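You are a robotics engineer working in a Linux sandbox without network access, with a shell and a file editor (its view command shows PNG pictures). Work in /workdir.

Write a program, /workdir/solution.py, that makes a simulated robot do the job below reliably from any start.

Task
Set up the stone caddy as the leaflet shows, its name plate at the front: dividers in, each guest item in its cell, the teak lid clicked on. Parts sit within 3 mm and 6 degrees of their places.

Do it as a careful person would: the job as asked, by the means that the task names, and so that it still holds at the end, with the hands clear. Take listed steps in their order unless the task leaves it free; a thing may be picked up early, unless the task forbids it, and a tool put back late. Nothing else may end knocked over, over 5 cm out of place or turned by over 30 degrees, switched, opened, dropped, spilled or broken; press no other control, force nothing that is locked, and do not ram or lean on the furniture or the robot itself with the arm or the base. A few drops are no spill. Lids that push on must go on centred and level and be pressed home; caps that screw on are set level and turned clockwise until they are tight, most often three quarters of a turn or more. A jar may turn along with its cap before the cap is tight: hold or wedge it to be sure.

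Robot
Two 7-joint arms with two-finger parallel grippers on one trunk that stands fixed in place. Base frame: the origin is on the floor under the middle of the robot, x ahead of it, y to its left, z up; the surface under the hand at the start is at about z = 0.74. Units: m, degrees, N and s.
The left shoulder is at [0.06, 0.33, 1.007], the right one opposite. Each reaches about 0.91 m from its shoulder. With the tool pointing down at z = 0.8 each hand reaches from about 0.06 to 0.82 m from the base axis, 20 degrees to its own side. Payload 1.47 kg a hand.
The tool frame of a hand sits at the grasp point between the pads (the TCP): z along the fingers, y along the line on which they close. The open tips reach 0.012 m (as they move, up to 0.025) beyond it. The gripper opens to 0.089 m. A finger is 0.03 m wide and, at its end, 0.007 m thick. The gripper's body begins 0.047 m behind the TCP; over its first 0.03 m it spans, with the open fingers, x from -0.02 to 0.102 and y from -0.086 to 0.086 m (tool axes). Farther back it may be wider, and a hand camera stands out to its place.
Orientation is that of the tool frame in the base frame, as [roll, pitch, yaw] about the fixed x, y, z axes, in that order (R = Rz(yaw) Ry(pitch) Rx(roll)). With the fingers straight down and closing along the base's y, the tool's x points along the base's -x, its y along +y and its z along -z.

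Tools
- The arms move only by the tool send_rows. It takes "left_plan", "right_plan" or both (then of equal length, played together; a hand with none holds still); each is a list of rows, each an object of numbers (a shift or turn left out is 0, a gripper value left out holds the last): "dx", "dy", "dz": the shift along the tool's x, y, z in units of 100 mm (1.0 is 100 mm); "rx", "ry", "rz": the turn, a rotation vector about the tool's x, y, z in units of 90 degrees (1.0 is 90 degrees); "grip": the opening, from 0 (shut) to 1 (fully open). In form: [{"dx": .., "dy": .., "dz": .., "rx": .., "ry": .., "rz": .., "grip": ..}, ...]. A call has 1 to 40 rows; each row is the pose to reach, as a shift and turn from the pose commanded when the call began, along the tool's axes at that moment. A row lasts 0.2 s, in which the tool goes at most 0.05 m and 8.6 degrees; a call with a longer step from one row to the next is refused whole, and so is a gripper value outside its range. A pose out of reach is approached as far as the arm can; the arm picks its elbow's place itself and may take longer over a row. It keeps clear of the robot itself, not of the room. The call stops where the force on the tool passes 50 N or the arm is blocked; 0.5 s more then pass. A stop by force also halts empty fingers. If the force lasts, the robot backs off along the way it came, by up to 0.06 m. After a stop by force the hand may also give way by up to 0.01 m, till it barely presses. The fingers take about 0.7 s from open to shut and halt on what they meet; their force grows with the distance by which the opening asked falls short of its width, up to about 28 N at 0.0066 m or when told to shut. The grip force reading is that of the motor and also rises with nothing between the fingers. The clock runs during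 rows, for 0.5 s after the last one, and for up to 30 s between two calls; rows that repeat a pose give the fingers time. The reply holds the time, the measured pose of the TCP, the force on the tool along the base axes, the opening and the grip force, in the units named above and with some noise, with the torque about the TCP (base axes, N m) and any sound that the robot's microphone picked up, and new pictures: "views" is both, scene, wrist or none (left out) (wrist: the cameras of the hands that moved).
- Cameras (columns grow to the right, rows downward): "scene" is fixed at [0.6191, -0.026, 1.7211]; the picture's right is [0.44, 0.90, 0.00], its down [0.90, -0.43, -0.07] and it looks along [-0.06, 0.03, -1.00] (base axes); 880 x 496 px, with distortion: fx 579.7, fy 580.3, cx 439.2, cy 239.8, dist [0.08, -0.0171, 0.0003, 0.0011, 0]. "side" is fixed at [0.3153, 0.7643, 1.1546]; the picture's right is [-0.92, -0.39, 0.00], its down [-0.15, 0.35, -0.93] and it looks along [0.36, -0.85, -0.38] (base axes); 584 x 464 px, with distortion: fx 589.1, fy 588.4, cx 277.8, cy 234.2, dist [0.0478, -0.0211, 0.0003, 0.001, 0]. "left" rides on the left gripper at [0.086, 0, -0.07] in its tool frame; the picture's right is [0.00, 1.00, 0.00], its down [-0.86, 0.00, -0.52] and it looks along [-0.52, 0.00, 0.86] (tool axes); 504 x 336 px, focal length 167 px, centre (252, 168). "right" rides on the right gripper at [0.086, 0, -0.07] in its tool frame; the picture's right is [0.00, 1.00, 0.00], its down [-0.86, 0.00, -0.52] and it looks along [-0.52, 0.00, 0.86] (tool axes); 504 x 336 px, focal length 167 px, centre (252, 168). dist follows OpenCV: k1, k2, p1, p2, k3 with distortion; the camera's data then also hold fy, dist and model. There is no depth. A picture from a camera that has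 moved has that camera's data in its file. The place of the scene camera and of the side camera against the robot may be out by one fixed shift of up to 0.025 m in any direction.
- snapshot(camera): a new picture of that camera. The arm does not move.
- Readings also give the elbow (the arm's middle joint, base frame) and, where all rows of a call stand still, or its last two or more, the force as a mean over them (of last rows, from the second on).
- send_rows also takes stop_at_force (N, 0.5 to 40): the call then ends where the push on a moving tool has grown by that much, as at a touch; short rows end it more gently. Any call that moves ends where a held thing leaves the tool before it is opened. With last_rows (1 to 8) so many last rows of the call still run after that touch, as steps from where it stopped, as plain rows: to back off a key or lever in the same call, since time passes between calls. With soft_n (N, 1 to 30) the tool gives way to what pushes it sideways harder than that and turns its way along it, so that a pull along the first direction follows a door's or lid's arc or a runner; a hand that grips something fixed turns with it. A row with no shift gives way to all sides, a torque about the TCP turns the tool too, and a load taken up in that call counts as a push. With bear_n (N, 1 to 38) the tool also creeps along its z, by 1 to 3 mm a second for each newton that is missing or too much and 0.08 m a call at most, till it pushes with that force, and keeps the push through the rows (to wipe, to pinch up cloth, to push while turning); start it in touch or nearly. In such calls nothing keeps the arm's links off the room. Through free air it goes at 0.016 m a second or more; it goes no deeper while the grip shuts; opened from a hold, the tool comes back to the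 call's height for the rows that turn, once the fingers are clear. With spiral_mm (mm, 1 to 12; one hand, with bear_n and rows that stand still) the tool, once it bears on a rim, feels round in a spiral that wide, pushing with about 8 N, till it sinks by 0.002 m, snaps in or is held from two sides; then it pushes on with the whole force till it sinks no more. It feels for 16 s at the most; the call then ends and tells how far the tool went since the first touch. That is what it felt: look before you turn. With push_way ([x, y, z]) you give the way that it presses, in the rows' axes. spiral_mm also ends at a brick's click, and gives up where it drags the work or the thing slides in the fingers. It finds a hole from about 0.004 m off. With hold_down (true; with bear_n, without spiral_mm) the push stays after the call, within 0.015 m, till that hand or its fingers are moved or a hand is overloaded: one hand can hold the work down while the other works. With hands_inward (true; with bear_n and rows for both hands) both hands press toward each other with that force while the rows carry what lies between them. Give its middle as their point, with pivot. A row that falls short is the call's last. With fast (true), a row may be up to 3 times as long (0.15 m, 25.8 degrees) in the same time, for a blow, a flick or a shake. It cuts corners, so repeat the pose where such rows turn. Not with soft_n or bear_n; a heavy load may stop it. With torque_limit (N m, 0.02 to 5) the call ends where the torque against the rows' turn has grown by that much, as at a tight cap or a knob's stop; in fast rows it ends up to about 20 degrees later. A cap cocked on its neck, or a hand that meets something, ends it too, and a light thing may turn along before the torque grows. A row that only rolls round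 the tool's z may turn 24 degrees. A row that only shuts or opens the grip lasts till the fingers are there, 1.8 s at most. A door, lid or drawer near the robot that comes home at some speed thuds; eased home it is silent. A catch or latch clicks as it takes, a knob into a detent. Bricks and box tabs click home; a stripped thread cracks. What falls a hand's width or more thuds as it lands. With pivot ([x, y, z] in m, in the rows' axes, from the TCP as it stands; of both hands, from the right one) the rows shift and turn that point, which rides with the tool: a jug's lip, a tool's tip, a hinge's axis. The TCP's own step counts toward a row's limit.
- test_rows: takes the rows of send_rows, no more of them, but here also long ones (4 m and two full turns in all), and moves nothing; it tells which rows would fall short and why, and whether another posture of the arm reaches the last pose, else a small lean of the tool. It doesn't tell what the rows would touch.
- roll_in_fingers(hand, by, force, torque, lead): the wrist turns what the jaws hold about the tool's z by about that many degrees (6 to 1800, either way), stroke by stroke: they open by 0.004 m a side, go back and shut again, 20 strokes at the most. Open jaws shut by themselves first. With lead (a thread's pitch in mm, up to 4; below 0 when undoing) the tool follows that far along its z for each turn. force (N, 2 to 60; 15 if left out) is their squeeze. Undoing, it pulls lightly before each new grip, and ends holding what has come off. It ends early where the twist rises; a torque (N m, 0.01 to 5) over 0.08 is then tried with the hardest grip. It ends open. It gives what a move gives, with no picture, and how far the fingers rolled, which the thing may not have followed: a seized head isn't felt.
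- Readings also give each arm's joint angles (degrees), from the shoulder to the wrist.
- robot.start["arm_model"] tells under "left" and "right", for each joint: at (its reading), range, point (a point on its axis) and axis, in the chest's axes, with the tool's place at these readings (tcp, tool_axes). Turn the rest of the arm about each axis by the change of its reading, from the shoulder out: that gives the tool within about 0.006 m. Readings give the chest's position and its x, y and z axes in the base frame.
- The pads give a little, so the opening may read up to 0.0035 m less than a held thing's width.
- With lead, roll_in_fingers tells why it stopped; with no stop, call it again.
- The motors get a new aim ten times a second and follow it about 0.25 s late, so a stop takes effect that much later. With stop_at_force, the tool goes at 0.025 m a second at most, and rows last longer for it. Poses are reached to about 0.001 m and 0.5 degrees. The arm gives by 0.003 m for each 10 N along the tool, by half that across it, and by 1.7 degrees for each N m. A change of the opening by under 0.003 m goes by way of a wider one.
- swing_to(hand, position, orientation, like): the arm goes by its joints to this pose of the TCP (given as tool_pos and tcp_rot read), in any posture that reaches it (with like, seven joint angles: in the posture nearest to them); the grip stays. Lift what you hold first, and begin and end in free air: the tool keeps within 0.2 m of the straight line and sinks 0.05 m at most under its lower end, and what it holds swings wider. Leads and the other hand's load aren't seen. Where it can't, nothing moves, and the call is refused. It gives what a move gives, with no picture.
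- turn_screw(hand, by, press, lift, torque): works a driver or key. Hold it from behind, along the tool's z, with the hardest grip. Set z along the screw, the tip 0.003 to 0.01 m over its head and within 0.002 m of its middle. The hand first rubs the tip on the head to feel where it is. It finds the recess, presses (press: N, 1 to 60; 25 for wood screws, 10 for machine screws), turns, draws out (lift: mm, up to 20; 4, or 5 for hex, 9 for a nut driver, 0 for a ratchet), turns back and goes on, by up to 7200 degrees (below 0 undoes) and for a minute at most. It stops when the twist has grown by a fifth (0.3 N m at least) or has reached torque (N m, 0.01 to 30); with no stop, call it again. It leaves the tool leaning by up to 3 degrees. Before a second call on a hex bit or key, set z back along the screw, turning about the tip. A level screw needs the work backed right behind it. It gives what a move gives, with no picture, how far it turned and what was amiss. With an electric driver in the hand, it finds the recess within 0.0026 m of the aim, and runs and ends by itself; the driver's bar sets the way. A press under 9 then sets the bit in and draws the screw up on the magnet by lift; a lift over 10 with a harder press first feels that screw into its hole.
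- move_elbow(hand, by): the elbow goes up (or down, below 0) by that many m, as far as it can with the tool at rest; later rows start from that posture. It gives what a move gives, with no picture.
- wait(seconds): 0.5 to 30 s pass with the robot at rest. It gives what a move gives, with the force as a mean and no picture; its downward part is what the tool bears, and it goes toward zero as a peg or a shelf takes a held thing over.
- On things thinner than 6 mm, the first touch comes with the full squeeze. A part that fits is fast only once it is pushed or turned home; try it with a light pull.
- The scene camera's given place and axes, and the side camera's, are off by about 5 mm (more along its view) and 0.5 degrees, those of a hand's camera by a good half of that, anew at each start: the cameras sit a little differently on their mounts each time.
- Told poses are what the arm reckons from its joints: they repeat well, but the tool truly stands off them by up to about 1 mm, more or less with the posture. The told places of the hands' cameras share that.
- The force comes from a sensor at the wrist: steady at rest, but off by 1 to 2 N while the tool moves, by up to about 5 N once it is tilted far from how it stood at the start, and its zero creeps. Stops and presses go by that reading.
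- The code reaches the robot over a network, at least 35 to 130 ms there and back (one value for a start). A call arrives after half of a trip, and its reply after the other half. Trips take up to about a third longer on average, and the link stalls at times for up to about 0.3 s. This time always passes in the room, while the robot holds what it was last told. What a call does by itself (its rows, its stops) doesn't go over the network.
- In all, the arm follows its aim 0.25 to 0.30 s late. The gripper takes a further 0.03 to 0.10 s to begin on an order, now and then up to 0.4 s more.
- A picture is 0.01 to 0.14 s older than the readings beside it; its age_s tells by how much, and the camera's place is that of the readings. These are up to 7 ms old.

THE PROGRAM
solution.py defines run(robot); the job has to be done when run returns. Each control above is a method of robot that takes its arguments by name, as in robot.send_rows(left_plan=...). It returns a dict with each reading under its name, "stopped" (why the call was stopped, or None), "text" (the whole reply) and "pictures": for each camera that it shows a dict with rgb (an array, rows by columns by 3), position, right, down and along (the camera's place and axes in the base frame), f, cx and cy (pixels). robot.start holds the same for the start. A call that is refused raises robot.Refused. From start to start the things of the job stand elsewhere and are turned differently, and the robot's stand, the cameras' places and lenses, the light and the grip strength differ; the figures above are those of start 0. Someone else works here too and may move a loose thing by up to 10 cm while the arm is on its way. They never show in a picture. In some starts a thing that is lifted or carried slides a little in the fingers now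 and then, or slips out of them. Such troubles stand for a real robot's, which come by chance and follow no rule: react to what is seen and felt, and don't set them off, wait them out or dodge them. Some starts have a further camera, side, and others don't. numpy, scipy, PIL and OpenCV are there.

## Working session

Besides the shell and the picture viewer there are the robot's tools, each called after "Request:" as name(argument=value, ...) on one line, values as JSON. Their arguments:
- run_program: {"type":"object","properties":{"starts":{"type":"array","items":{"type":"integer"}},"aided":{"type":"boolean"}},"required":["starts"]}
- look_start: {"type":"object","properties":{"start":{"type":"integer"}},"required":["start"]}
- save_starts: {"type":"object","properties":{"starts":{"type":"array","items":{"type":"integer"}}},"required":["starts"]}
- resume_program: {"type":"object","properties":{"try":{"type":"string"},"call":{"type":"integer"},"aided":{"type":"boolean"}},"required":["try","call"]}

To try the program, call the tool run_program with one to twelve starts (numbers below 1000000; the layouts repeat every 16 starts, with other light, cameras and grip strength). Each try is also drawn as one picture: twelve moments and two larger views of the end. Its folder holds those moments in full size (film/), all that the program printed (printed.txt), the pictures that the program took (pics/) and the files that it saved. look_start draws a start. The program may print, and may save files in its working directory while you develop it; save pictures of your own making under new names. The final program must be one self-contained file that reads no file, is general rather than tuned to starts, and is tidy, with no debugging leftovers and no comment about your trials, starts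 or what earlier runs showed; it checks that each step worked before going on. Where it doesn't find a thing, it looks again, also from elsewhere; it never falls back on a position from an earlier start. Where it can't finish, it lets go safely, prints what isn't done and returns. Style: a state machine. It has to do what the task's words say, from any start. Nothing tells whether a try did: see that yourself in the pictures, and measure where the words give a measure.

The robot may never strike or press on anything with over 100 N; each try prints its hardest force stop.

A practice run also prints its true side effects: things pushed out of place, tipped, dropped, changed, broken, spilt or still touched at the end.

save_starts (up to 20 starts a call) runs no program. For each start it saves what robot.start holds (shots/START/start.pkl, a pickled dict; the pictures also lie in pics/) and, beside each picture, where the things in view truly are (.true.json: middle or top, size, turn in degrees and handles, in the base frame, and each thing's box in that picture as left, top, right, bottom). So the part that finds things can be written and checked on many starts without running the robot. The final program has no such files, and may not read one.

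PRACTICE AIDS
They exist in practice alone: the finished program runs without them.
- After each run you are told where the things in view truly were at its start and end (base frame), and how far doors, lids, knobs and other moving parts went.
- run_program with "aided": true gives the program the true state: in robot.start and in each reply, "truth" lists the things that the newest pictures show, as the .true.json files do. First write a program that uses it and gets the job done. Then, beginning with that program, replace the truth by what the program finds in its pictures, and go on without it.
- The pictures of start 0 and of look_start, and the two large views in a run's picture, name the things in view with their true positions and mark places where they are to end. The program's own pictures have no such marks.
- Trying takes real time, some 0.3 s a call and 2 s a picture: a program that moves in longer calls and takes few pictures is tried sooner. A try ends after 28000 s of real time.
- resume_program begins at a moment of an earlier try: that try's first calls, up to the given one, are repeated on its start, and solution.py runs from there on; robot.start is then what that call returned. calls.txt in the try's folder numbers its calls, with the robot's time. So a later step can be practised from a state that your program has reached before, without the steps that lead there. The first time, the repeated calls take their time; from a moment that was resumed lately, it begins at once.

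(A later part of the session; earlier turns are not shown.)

Request:
run_program(starts=[300,301,302,303,304,305,306,307,308,309,310,311])

```text
start 300: the program ran to its end; ended at 1105 s after 486 calls; force stops 0; side effects: none; picture: runs/047_start300/film.png
truly, at the start (base frame, m): stone caddy middle [0.596, 0.085, 0.76], turned -179.0 degrees; long divider middle [0.505, 0.273, 0.766], turned -74.0 degrees; short divider middle [0.548, 0.286, 0.766], turned -74.0 degrees; short divider middle [0.591, 0.298, 0.766], turned -74.0 degrees; guest shampoo bottle middle [0.501, -0.023, 0.786], turned -33.0 degrees; guest body lotion bottle middle [0.732, 0.016, 0.786], turned 23.0 degrees; guest shower gel bottle middle [0.756, -0.337, 0.786], turned 64.0 degrees; bath salts box middle [0.727, -0.082, 0.769], turned 4.0 degrees; shower cap box middle [0.706, -0.179, 0.769], turned -162.0 degrees; cotton jar middle [0.6, -0.067, 0.766], turned 133.0 degrees; teak lid middle [0.424, 0.009, 0.747], turned 147.0 degrees; divider stand middle [0.548, 0.286, 0.748], turned -74.0 degrees
truly, at the end (base frame, m): stone caddy middle [0.54, 0.055, 0.76], turned -91.0 degrees; long divider middle [0.54, 0.055, 0.774], turned -91.0 degrees; short divider middle [0.541, 0.077, 0.774], turned 179.0 degrees; short divider middle [0.54, 0.032, 0.774], turned -1.0 degrees; guest shampoo bottle middle [0.564, 0.099, 0.8], turned -4.0 degrees; guest body lotion bottle middle [0.563, 0.054, 0.8], turned -3.0 degrees; guest shower gel bottle middle [0.563, 0.011, 0.8], turned 3.0 degrees; bath salts box middle [0.518, 0.099, 0.783], turned 179.0 degrees; shower cap box middle [0.517, 0.01, 0.783], turned -1.0 degrees; cotton jar middle [0.517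, 0.055, 0.78], turned -79.0 degrees; teak lid middle [0.517, 0.055, 0.807], turned 12.0 degrees; divider stand middle [0.548, 0.286, 0.748], turned -74.0 degrees
Setback: the right hand was stopped: stopped in row 8 (right hand): the held thing left the tool; the commanded pose is now the measured one
Setback: the left hand was stopped: stopped in row 9 (left hand): the held thing left the tool; the commanded pose is now the measured one
Setback: the right hand was stopped: stopped in row 10 (right hand): the held thing left the tool; the commanded pose is now the measured one
Setback: the left hand was stopped: stopped in row 8 (left hand): the held thing left the tool; the commanded pose is now the measured one
The caddy is set up.

start 301: the program ran to its end; ended at 775 s after 351 calls; force stops 0; side effects: none; picture: runs/047_start301/film.png
truly, at the start (base frame, m): stone caddy middle [0.682, 0.035, 0.76], turned 71.0 degrees; long divider middle [0.567, 0.262, 0.766], turned -68.0 degrees; short divider middle [0.609, 0.279, 0.766], turned -68.0 degrees; short divider middle [0.651, 0.296, 0.766], turned -68.0 degrees; guest shampoo bottle middle [0.496, 0.039, 0.786], turned 170.0 degrees; guest body lotion bottle middle [0.486, -0.152, 0.786], turned -101.0 degrees; guest shower gel bottle middle [0.717, -0.233, 0.786], turned -175.0 degrees; bath salts box middle [0.493, -0.059, 0.769], turned 66.0 degrees; shower cap box middle [0.605, -0.173, 0.769], turned -88.0 degrees; cotton jar middle [0.727, -0.309, 0.766], turned -105.0 degrees; teak lid middle [0.556, -0.116, 0.747], turned 5.0 degrees; divider stand middle [0.609, 0.279, 0.748], turned -68.0 degrees
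truly, at the end (base frame, m): stone caddy middle [0.538, 0.054, 0.76], turned -89.0 degrees; long divider middle [0.538, 0.054, 0.774], turned -89.0 degrees; short divider middle [0.538, 0.077, 0.774], turned 1.0 degrees; short divider middle [0.539, 0.032, 0.774], turned 1.0 degrees; guest shampoo bottle middle [0.56, 0.1, 0.8], turned -109.0 degrees; guest body lotion bottle middle [0.56, 0.054, 0.8], turned -70.0 degrees; guest shower gel bottle middle [0.562, 0.01, 0.8], turned 110.0 degrees; bath salts box middle [0.516, 0.1, 0.783], turned -179.0 degrees; shower cap box middle [0.516, 0.009, 0.783], turned 91.0 degrees; cotton jar middle [0.516, 0.055, 0.78], turned 78.0 degrees; teak lid middle [0.516, 0.055, 0.807], turned 156.0 degrees; divider stand middle [0.607, 0.278, 0.748], turned -68.0 degrees
The caddy is set up.

start 302: the program ran to its end; ended at 889 s after 383 calls; force stops 0; side effects: none; picture: runs/047_start302/film.png
truly, at the start (base frame, m): stone caddy middle [0.642, 0.043, 0.76], turned 59.0 degrees; long divider middle [0.6, 0.313, 0.766], turned -127.0 degrees; short divider middle [0.636, 0.286, 0.766], turned -127.0 degrees; short divider middle [0.672, 0.259, 0.766], turned -127.0 degrees; guest shampoo bottle middle [0.767, 0.037, 0.786], turned 105.0 degrees; guest body lotion bottle middle [0.53, -0.219, 0.786], turned 81.0 degrees; guest shower gel bottle middle [0.63, -0.28, 0.786], turned -60.0 degrees; bath salts box middle [0.649, -0.199, 0.769], turned 109.0 degrees; shower cap box middle [0.473, -0.244, 0.769], turned -170.0 degrees; cotton jar middle [0.508, 0.075, 0.766], turned 150.0 degrees; teak lid middle [0.638, -0.095, 0.747], turned -8.0 degrees
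truly, at the end (base frame, m): stone caddy middle [0.561, 0.022, 0.76], turned -90.0 degrees; long divider middle [0.561, 0.022, 0.774], turned 90.0 degrees; short divider middle [0.561, -0.001, 0.774], turned -180.0 degrees; short divider middle [0.561, 0.044, 0.774], turned -180.0 degrees; guest shampoo bottle middle [0.584, 0.068, 0.8], turned -179.0 degrees; guest body lotion bottle middle [0.584, 0.023, 0.8], turned 126.0 degrees; guest shower gel bottle middle [0.584, -0.023, 0.8], turned -120.0 degrees; bath salts box middle [0.539, 0.067, 0.783], turned -90.0 degrees; shower cap box middle [0.54, -0.023, 0.783], turned 0.0 degrees; cotton jar middle [0.54, 0.022, 0.78], turned -1.0 degrees; teak lid middle [0.54, 0.022, 0.807], turned -173.0 degrees
Setback: the cotton jar does not sit at its place
The caddy is set up.

start 303: the program ran to its end; ended at 809 s after 372 calls; force stops 0; side effects: none; picture: runs/047_start303/film.png
truly, at the start (base frame, m): stone caddy middle [0.674, 0.043, 0.76], turned -170.0 degrees; long divider middle [0.629, 0.233, 0.766], turned -106.0 degrees; short divider middle [0.672, 0.22, 0.766], turned -106.0 degrees; short divider middle [0.715, 0.207, 0.766], turned -106.0 degrees; guest shampoo bottle middle [0.564, -0.235, 0.786], turned -76.0 degrees; guest body lotion bottle middle [0.514, -0.126, 0.786], turned 34.0 degrees; guest shower gel bottle middle [0.644, -0.351, 0.786], turned -171.0 degrees; bath salts box middle [0.43, -0.051, 0.769], turned 128.0 degrees; shower cap box middle [0.72, -0.227, 0.769], turned 164.0 degrees; cotton jar middle [0.416, -0.196, 0.766], turned 18.0 degrees; teak lid middle [0.632, -0.149, 0.747], turned -105.0 degrees
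truly, at the end (base frame, m): stone caddy middle [0.56, 0.019, 0.76], turned -90.0 degrees; long divider middle [0.56, 0.019, 0.774], turned 89.0 degrees; short divider middle [0.561, 0.041, 0.774], turned 180.0 degrees; short divider middle [0.56, -0.004, 0.774], turned 180.0 degrees; guest shampoo bottle middle [0.583, 0.064, 0.8], turned -31.0 degrees; guest body lotion bottle middle [0.583, 0.019, 0.8], turned 64.0 degrees; guest shower gel bottle middle [0.583, -0.027, 0.8], turned 73.0 degrees; bath salts box middle [0.537, 0.063, 0.783], turned -91.0 degrees; shower cap box middle [0.537, -0.025, 0.783], turned 0.0 degrees; cotton jar middle [0.538, 0.019, 0.78], turned -176.0 degrees; teak lid middle [0.538, 0.019, 0.807], turned 42.0 degrees
Setback: the right hand was stopped: stopped in row 17 (right hand): the held thing left the tool; the commanded pose is now the measured one
The caddy is set up.

start 304: the program ran to its end; ended at 805 s after 357 calls; force stops 0; side effects: none; picture: runs/047_start304/film.png
truly, at the start (base frame, m): stone caddy middle [0.625, 0.125, 0.76], turned -39.0 degrees; long divider middle [0.543, 0.318, 0.766], turned -86.0 degrees; short divider middle [0.587, 0.321, 0.766], turned -86.0 degrees; short divider middle [0.632, 0.325, 0.766], turned -86.0 degrees; guest shampoo bottle middle [0.452, 0.104, 0.786], turned -179.0 degrees; guest body lotion bottle middle [0.439, -0.028, 0.786], turned -90.0 degrees; guest shower gel bottle middle [0.673, -0.151, 0.786], turned 167.0 degrees; bath salts box middle [0.778, -0.168, 0.769], turned -146.0 degrees; shower cap box middle [0.627, -0.283, 0.769], turned 92.0 degrees; cotton jar middle [0.595, -0.037, 0.766], turned -38.0 degrees; teak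 lid middle [0.521, -0.047, 0.747], turned 37.0 degrees; divider stand middle [0.587, 0.321, 0.748], turned -86.0 degrees
truly, at the end (base frame, m): stone caddy middle [0.52, 0.082, 0.76], turned -90.0 degrees; long divider middle [0.521, 0.081, 0.774], turned -90.0 degrees; short divider middle [0.521, 0.059, 0.774], turned 0.0 degrees; short divider middle [0.521, 0.104, 0.774], turned 0.0 degrees; guest shampoo bottle middle [0.542, 0.126, 0.8], turned -109.0 degrees; guest body lotion bottle middle [0.543, 0.083, 0.8], turned -75.0 degrees; guest shower gel bottle middle [0.543, 0.037, 0.8], turned 92.0 degrees; bath salts box middle [0.498, 0.127, 0.783], turned 0.0 degrees; shower cap box middle [0.498, 0.036, 0.783], turned -90.0 degrees; cotton jar middle [0.498, 0.081, 0.78], turned 112.0 degrees; teak lid middle [0.498, 0.081, 0.807], turned -81.0 degrees; divider stand middle [0.587, 0.321, 0.748], turned -86.0 degrees
The caddy is set up.

start 305: the program ran to its end; ended at 756 s after 336 calls; force stops 0; side effects: none; picture: runs/047_start305/film.png
truly, at the start (base frame, m): stone caddy middle [0.608, -0.014, 0.76], turned -96.0 degrees; long divider middle [0.486, 0.222, 0.766], turned -116.0 degrees; short divider middle [0.527, 0.203, 0.766], turned -116.0 degrees; short divider middle [0.567, 0.183, 0.766], turned -116.0 degrees; guest shampoo bottle middle [0.585, -0.168, 0.786], turned -139.0 degrees; guest body lotion bottle middle [0.366, -0.262, 0.786], turned -23.0 degrees; guest shower gel bottle middle [0.419, -0.195, 0.786], turned 147.0 degrees; bath salts box middle [0.386, 0.002, 0.769], turned 8.0 degrees; shower cap box middle [0.501, -0.15, 0.769], turned 14.0 degrees; cotton jar middle [0.481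, -0.397, 0.766], turned 5.0 degrees; teak lid middle [0.498, -0.232, 0.747], turned -60.0 degrees; divider stand middle [0.527, 0.203, 0.748], turned -116.0 degrees
truly, at the end (base frame, m): stone caddy middle [0.563, -0.021, 0.76], turned -91.0 degrees; long divider middle [0.562, -0.022, 0.774], turned 90.0 degrees; short divider middle [0.562, 0.001, 0.774], turned 180.0 degrees; short divider middle [0.562, -0.044, 0.774], turned 180.0 degrees; guest shampoo bottle middle [0.586, 0.024, 0.8], turned -95.0 degrees; guest body lotion bottle middle [0.586, -0.021, 0.8], turned 22.0 degrees; guest shower gel bottle middle [0.585, -0.067, 0.8], turned 71.0 degrees; bath salts box middle [0.54, 0.024, 0.783], turned -91.0 degrees; shower cap box middle [0.539, -0.066, 0.783], turned 180.0 degrees; cotton jar middle [0.539, -0.02, 0.78], turned -162.0 degrees; teak lid middle [0.539, -0.02, 0.807], turned 104.0 degrees; divider stand middle [0.525, 0.203, 0.748], turned -117.0 degrees
Setback: the caddy has been moved
The caddy is set up.

start 306: the program ran to its end; ended at 846 s after 382 calls; force stops 0; side effects: none; picture: runs/047_start306/film.png
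truly, at the start (base frame, m): stone caddy middle [0.591, 0.058, 0.76], turned 11.0 degrees; long divider middle [0.577, 0.296, 0.766], turned -102.0 degrees; short divider middle [0.621, 0.286, 0.766], turned -102.0 degrees; short divider middle [0.665, 0.277, 0.766], turned -102.0 degrees; guest shampoo bottle middle [0.756, -0.182, 0.786], turned 65.0 degrees; guest body lotion bottle middle [0.513, -0.052, 0.786], turned -136.0 degrees; guest shower gel bottle middle [0.668, -0.375, 0.786], turned 51.0 degrees; bath salts box middle [0.748, 0.028, 0.769], turned 3.0 degrees; shower cap box middle [0.431, -0.033, 0.769], turned -87.0 degrees; cotton jar middle [0.563, 0.176, 0.766], turned -39.0 degrees; teak lid middle [0.615, -0.08, 0.747], turned -129.0 degrees; divider stand middle [0.621, 0.286, 0.748], turned -102.0 degrees
truly, at the end (base frame, m): stone caddy middle [0.543, 0.041, 0.76], turned -89.0 degrees; long divider middle [0.542, 0.041, 0.774], turned 91.0 degrees; short divider middle [0.542, 0.064, 0.774], turned -179.0 degrees; short divider middle [0.543, 0.018, 0.774], turned -179.0 degrees; guest shampoo bottle middle [0.565, 0.087, 0.8], turned 110.0 degrees; guest body lotion bottle middle [0.565, 0.041, 0.8], turned -110.0 degrees; guest shower gel bottle middle [0.566, -0.004, 0.8], turned -10.0 degrees; bath salts box middle [0.519, 0.085, 0.783], turned -179.0 degrees; shower cap box middle [0.52, -0.005, 0.783], turned 91.0 degrees; cotton jar middle [0.52, 0.04, 0.78], turned 156.0 degrees; teak lid middle [0.52, 0.04, 0.807], turned 67.0 degrees
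The caddy is set up.

start 307: the program ran to its end; ended at 729 s after 333 calls; force stops 0; side effects: none; picture: runs/047_start307/film.png
truly, at the start (base frame, m): stone caddy middle [0.596, -0.046, 0.76], turned -96.0 degrees; long divider middle [0.541, 0.12, 0.766], turned -74.0 degrees; short divider middle [0.585, 0.132, 0.766], turned -74.0 degrees; short divider middle [0.628, 0.144, 0.766], turned -74.0 degrees; guest shampoo bottle middle [0.679, -0.42, 0.786], turned 117.0 degrees; guest body lotion bottle middle [0.695, -0.211, 0.786], turned -108.0 degrees; guest shower gel bottle middle [0.74, -0.071, 0.786], turned 29.0 degrees; bath salts box middle [0.599, -0.251, 0.769], turned -102.0 degrees; shower cap box middle [0.671, -0.313, 0.769], turned -142.0 degrees; cotton jar middle [0.466, -0.173, 0.766], turned -20.0 degrees; teak lid middle [0.535, -0.186, 0.747], turned -176.0 degrees; divider stand middle [0.585, 0.132, 0.748], turned -74.0 degrees
truly, at the end (base frame, m): stone caddy middle [0.538, -0.055, 0.76], turned -90.0 degrees; long divider middle [0.538, -0.055, 0.774], turned -90.0 degrees; short divider middle [0.538, -0.078, 0.774], turned 0.0 degrees; short divider middle [0.538, -0.032, 0.774], turned 0.0 degrees; guest shampoo bottle middle [0.561, -0.009, 0.8], turned -167.0 degrees; guest body lotion bottle middle [0.561, -0.055, 0.8], turned -62.0 degrees; guest shower gel bottle middle [0.562, -0.1, 0.8], turned -46.0 degrees; bath salts box middle [0.515, -0.01, 0.783], turned 91.0 degrees; shower cap box middle [0.516, -0.1, 0.783], turned 1.0 degrees; cotton jar middle [0.517, -0.055, 0.78], turned 146.0 degrees; teak lid middle [0.517, -0.055, 0.807], turned 65.0 degrees
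The caddy is set up.

start 308: the program ran to its end; ended at 812 s after 364 calls; force stops 0; side effects: none; picture: runs/047_start308/film.png
truly, at the start (base frame, m): stone caddy middle [0.61, 0.078, 0.76], turned 105.0 degrees; long divider middle [0.632, 0.299, 0.766], turned -104.0 degrees; short divider middle [0.675, 0.288, 0.766], turned -104.0 degrees; short divider middle [0.719, 0.277, 0.766], turned -104.0 degrees; guest shampoo bottle middle [0.513, 0.271, 0.786], turned -5.0 degrees; guest body lotion bottle middle [0.676, -0.127, 0.786], turned 126.0 degrees; guest shower gel bottle middle [0.753, -0.212, 0.786], turned -16.0 degrees; bath salts box middle [0.403, 0.114, 0.769], turned -136.0 degrees; shower cap box middle [0.476, 0.045, 0.769], turned 77.0 degrees; cotton jar middle [0.731, -0.003, 0.766], turned 157.0 degrees; teak lid middle [0.468, -0.079, 0.747], turned -111.0 degrees; divider stand middle [0.675, 0.288, 0.748], turned -104.0 degrees
truly, at the end (base frame, m): stone caddy middle [0.58, 0.005, 0.76], turned -89.0 degrees; long divider middle [0.58, 0.005, 0.774], turned 91.0 degrees; short divider middle [0.58, 0.027, 0.774], turned -179.0 degrees; short divider middle [0.581, -0.018, 0.774], turned -179.0 degrees; guest shampoo bottle middle [0.602, 0.05, 0.8], turned 40.0 degrees; guest body lotion bottle middle [0.603, 0.006, 0.8], turned 172.0 degrees; guest shower gel bottle middle [0.604, -0.04, 0.8], turned -90.0 degrees; bath salts box middle [0.556, 0.05, 0.783], turned 91.0 degrees; shower cap box middle [0.558, -0.041, 0.783], turned -90.0 degrees; cotton jar middle [0.557, 0.005, 0.78], turned -54.0 degrees; teak lid middle [0.557, 0.005, 0.807], turned 45.0 degrees
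Setback: the right hand was stopped: stopped in row 10 (right hand): the held thing left the tool; the commanded pose is now the measured one
The caddy is set up.

start 309: the program ran to its end; ended at 1193 s after 510 calls; force stops 0; side effects: none; picture: runs/047_start309/film.png
truly, at the start (base frame, m): stone caddy middle [0.625, 0.068, 0.76], turned -121.0 degrees; long divider middle [0.503, 0.28, 0.766], turned -129.0 degrees; short divider middle [0.539, 0.252, 0.766], turned -129.0 degrees; short divider middle [0.574, 0.224, 0.766], turned -129.0 degrees; guest shampoo bottle middle [0.612, -0.066, 0.786], turned 160.0 degrees; guest body lotion bottle middle [0.782, -0.049, 0.786], turned -40.0 degrees; guest shower gel bottle middle [0.46, -0.166, 0.786], turned -34.0 degrees; bath salts box middle [0.594, -0.193, 0.769], turned 130.0 degrees; shower cap box middle [0.871, -0.237, 0.769], turned -69.0 degrees; cotton jar middle [0.485, 0.099, 0.766], turned 49.0 degrees; teak lid middle [0.699, -0.12, 0.747], turned -115.0 degrees; divider stand middle [0.539, 0.252, 0.748], turned -129.0 degrees; leaflet middle [0.947, 0.089, 0.873], turned -92.0 degrees
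truly, at the end (base frame, m): stone caddy middle [0.581, 0.004, 0.76], turned -89.0 degrees; long divider middle [0.581, 0.004, 0.774], turned 91.0 degrees; short divider middle [0.581, 0.026, 0.774], turned -179.0 degrees; short divider middle [0.581, -0.019, 0.774], turned -179.0 degrees; guest shampoo bottle middle [0.604, 0.049, 0.8], turned 123.0 degrees; guest body lotion bottle middle [0.604, 0.005, 0.8], turned 5.0 degrees; guest shower gel bottle middle [0.604, -0.041, 0.8], turned -109.0 degrees; bath salts box middle [0.558, 0.048, 0.783], turned -90.0 degrees; shower cap box middle [0.559, -0.041, 0.783], turned 90.0 degrees; cotton jar middle [0.559, 0.004, 0.78], turned -101.0 degrees; teak lid middle [0.559, 0.004, 0.807], turned 49.0 degrees; divider stand middle [0.538, 0.252, 0.748], turned -128.0 degrees
Setback: the right hand was stopped: stopped in row 9 (right hand): the held thing left the tool; the commanded pose is now the measured one
Setback: the right hand was stopped: stopped in row 14 (right hand): the held thing left the tool; the commanded pose is now the measured one
The caddy is set up.

start 310: the program ran to its end; ended at 1838 s after 990 calls; force stops 0; side effects: none; picture: runs/047_start310/film.png
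truly, at the start (base frame, m): stone caddy middle [0.616, 0.014, 0.76], turned -91.0 degrees; long divider middle [0.611, 0.224, 0.766], turned -85.0 degrees; short divider middle [0.656, 0.228, 0.766], turned -85.0 degrees; short divider middle [0.701, 0.232, 0.766], turned -85.0 degrees; guest shampoo bottle middle [0.518, 0.202, 0.786], turned 144.0 degrees; guest body lotion bottle middle [0.561, -0.192, 0.786], turned 78.0 degrees; guest shower gel bottle middle [0.762, -0.015, 0.786], turned -137.0 degrees; bath salts box middle [0.443, 0.038, 0.769], turned 80.0 degrees; shower cap box middle [0.557, -0.118, 0.769], turned -167.0 degrees; cotton jar middle [0.698, -0.29, 0.766], turned 173.0 degrees; teak lid middle [0.5, -0.038, 0.747], turned 136.0 degrees
truly, at the end (base frame, m): stone caddy middle [0.555, 0.016, 0.76], turned -89.0 degrees; long divider middle [0.609, 0.224, 0.766], turned -85.0 degrees; short divider middle [0.554, -0.002, 0.774], turned -88.0 degrees; short divider middle [0.379, 0.179, 0.76], turned -115.0 degrees; guest shampoo bottle middle [0.518, 0.202, 0.786], turned 144.0 degrees; guest body lotion bottle middle [0.561, -0.192, 0.786], turned 78.0 degrees; guest shower gel bottle middle [0.762, -0.015, 0.786], turned -137.0 degrees; bath salts box middle [0.443, 0.038, 0.769], turned 80.0 degrees; shower cap box middle [0.557, -0.118, 0.769], turned -167.0 degrees; cotton jar middle [0.698, -0.29, 0.766], turned 173.0 degrees; teak lid middle [0.426, -0.06, 0.747], turned 172.0 degrees
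Setback: the first short divider does not go home
Setback: the first short divider does not go home
Setback: the first short divider does not go home
Setback: the first short divider does not go home
Setback: the first short divider does not go home
Setback: the first short divider does not go home
Setback: the first short divider does not go home
Setback: the first short divider does not go home
Setback: the first short divider does not go home
Setback: the first short divider does not go home
Setback: the first short divider does not go home
Setback: the first short divider does not go home
Setback: the first short divider does not go home
Setback: the first short divider does not go home
Setback: the first short divider does not go home
Setback: the first short divider does not go home
Setback: the first short divider does not go home
Setback: the first short divider does not go home
Setback: the first short divider does not go home
Setback: the first short divider does not go home
Not done: first short divider, second short divider, shampoo, body lotion, shower gel, bath salts, shower cap, cotton jar, teak lid

start 311: the program ran to its end; ended at 78 s after 46 calls; force stops 0; side effects: none; picture: runs/047_start311/film.png
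truly, at the start (base frame, m): stone caddy middle [0.586, 0.118, 0.76], turned 176.0 degrees; long divider middle [0.681, 0.294, 0.766], turned -100.0 degrees; short divider middle [0.725, 0.286, 0.766], turned -100.0 degrees; short divider middle [0.769, 0.278, 0.766], turned -100.0 degrees; guest shampoo bottle middle [0.721, 0.02, 0.786], turned -97.0 degrees; guest body lotion bottle middle [0.592, -0.175, 0.786], turned -20.0 degrees; guest shower gel bottle middle [0.614, -0.028, 0.786], turned 86.0 degrees; bath salts box middle [0.538, -0.049, 0.769], turned 4.0 degrees; shower cap box middle [0.556, -0.338, 0.769], turned 86.0 degrees; cotton jar middle [0.739, -0.141, 0.766], turned -68.0 degrees; teak lid middle [0.523, -0.183, 0.747], turned -91.0 degrees; divider stand middle [0.725, 0.286, 0.748], turned -100.0 degrees
truly, at the end (base frame, m): stone caddy middle [0.586, 0.118, 0.76], turned 176.0 degrees; long divider middle [0.681, 0.294, 0.766], turned -100.0 degrees; short divider middle [0.725, 0.286, 0.766], turned -100.0 degrees; short divider middle [0.769, 0.278, 0.766], turned -100.0 degrees; guest shampoo bottle middle [0.721, 0.02, 0.786], turned -97.0 degrees; guest body lotion bottle middle [0.592, -0.175, 0.786], turned -20.0 degrees; guest shower gel bottle middle [0.614, -0.028, 0.786], turned 86.0 degrees; bath salts box middle [0.538, -0.049, 0.769], turned 4.0 degrees; shower cap box middle [0.556, -0.338, 0.769], turned 86.0 degrees; cotton jar middle [0.739, -0.141, 0.766], turned -68.0 degrees; teak lid middle [0.523, -0.183, 0.747], turned -91.0 degrees
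Setback: the caddy cannot be brought within reach
Setback: the caddy cannot be brought within reach
Setback: the caddy cannot be brought within reach
Setback: the caddy cannot be brought within reach
Setback: the caddy cannot be brought within reach
Setback: the caddy cannot be brought within reach
Setback: the caddy cannot be brought within reach
Setback: the caddy cannot be brought within reach
Setback: the caddy cannot be brought within reach
Setback: the caddy cannot be brought within reach
Setback: the caddy cannot be brought within reach
Setback: the caddy cannot be brought within reach
Setback: the caddy cannot be brought within reach
Setback: the caddy cannot be brought within reach
Setback: the caddy cannot be brought within reach
Setback: the caddy cannot be brought within reach
Setback: the caddy cannot be brought within reach
Setback: the caddy cannot be brought within reach
Setback: the caddy cannot be brought within reach
Setback: the caddy cannot be brought within reach
Setback: the caddy cannot be brought within reach
Setback: the caddy cannot be brought within reach
Setback: the caddy cannot be brought within reach
Setback: the caddy cannot be brought within reach
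Setback: the caddy cannot be brought within reach
Setback: the caddy cannot be brought within reach
Setback: the caddy cannot be brought within reach
Setback: the caddy cannot be brought within reach
Setback: the caddy cannot be brought within reach
Setback: the caddy cannot be brought within reach
Setback: the caddy cannot be brought within reach
Not done: long divider, first short divider, second short divider, shampoo, body lotion, shower gel, bath salts, shower cap, cotton jar, teak lid
```

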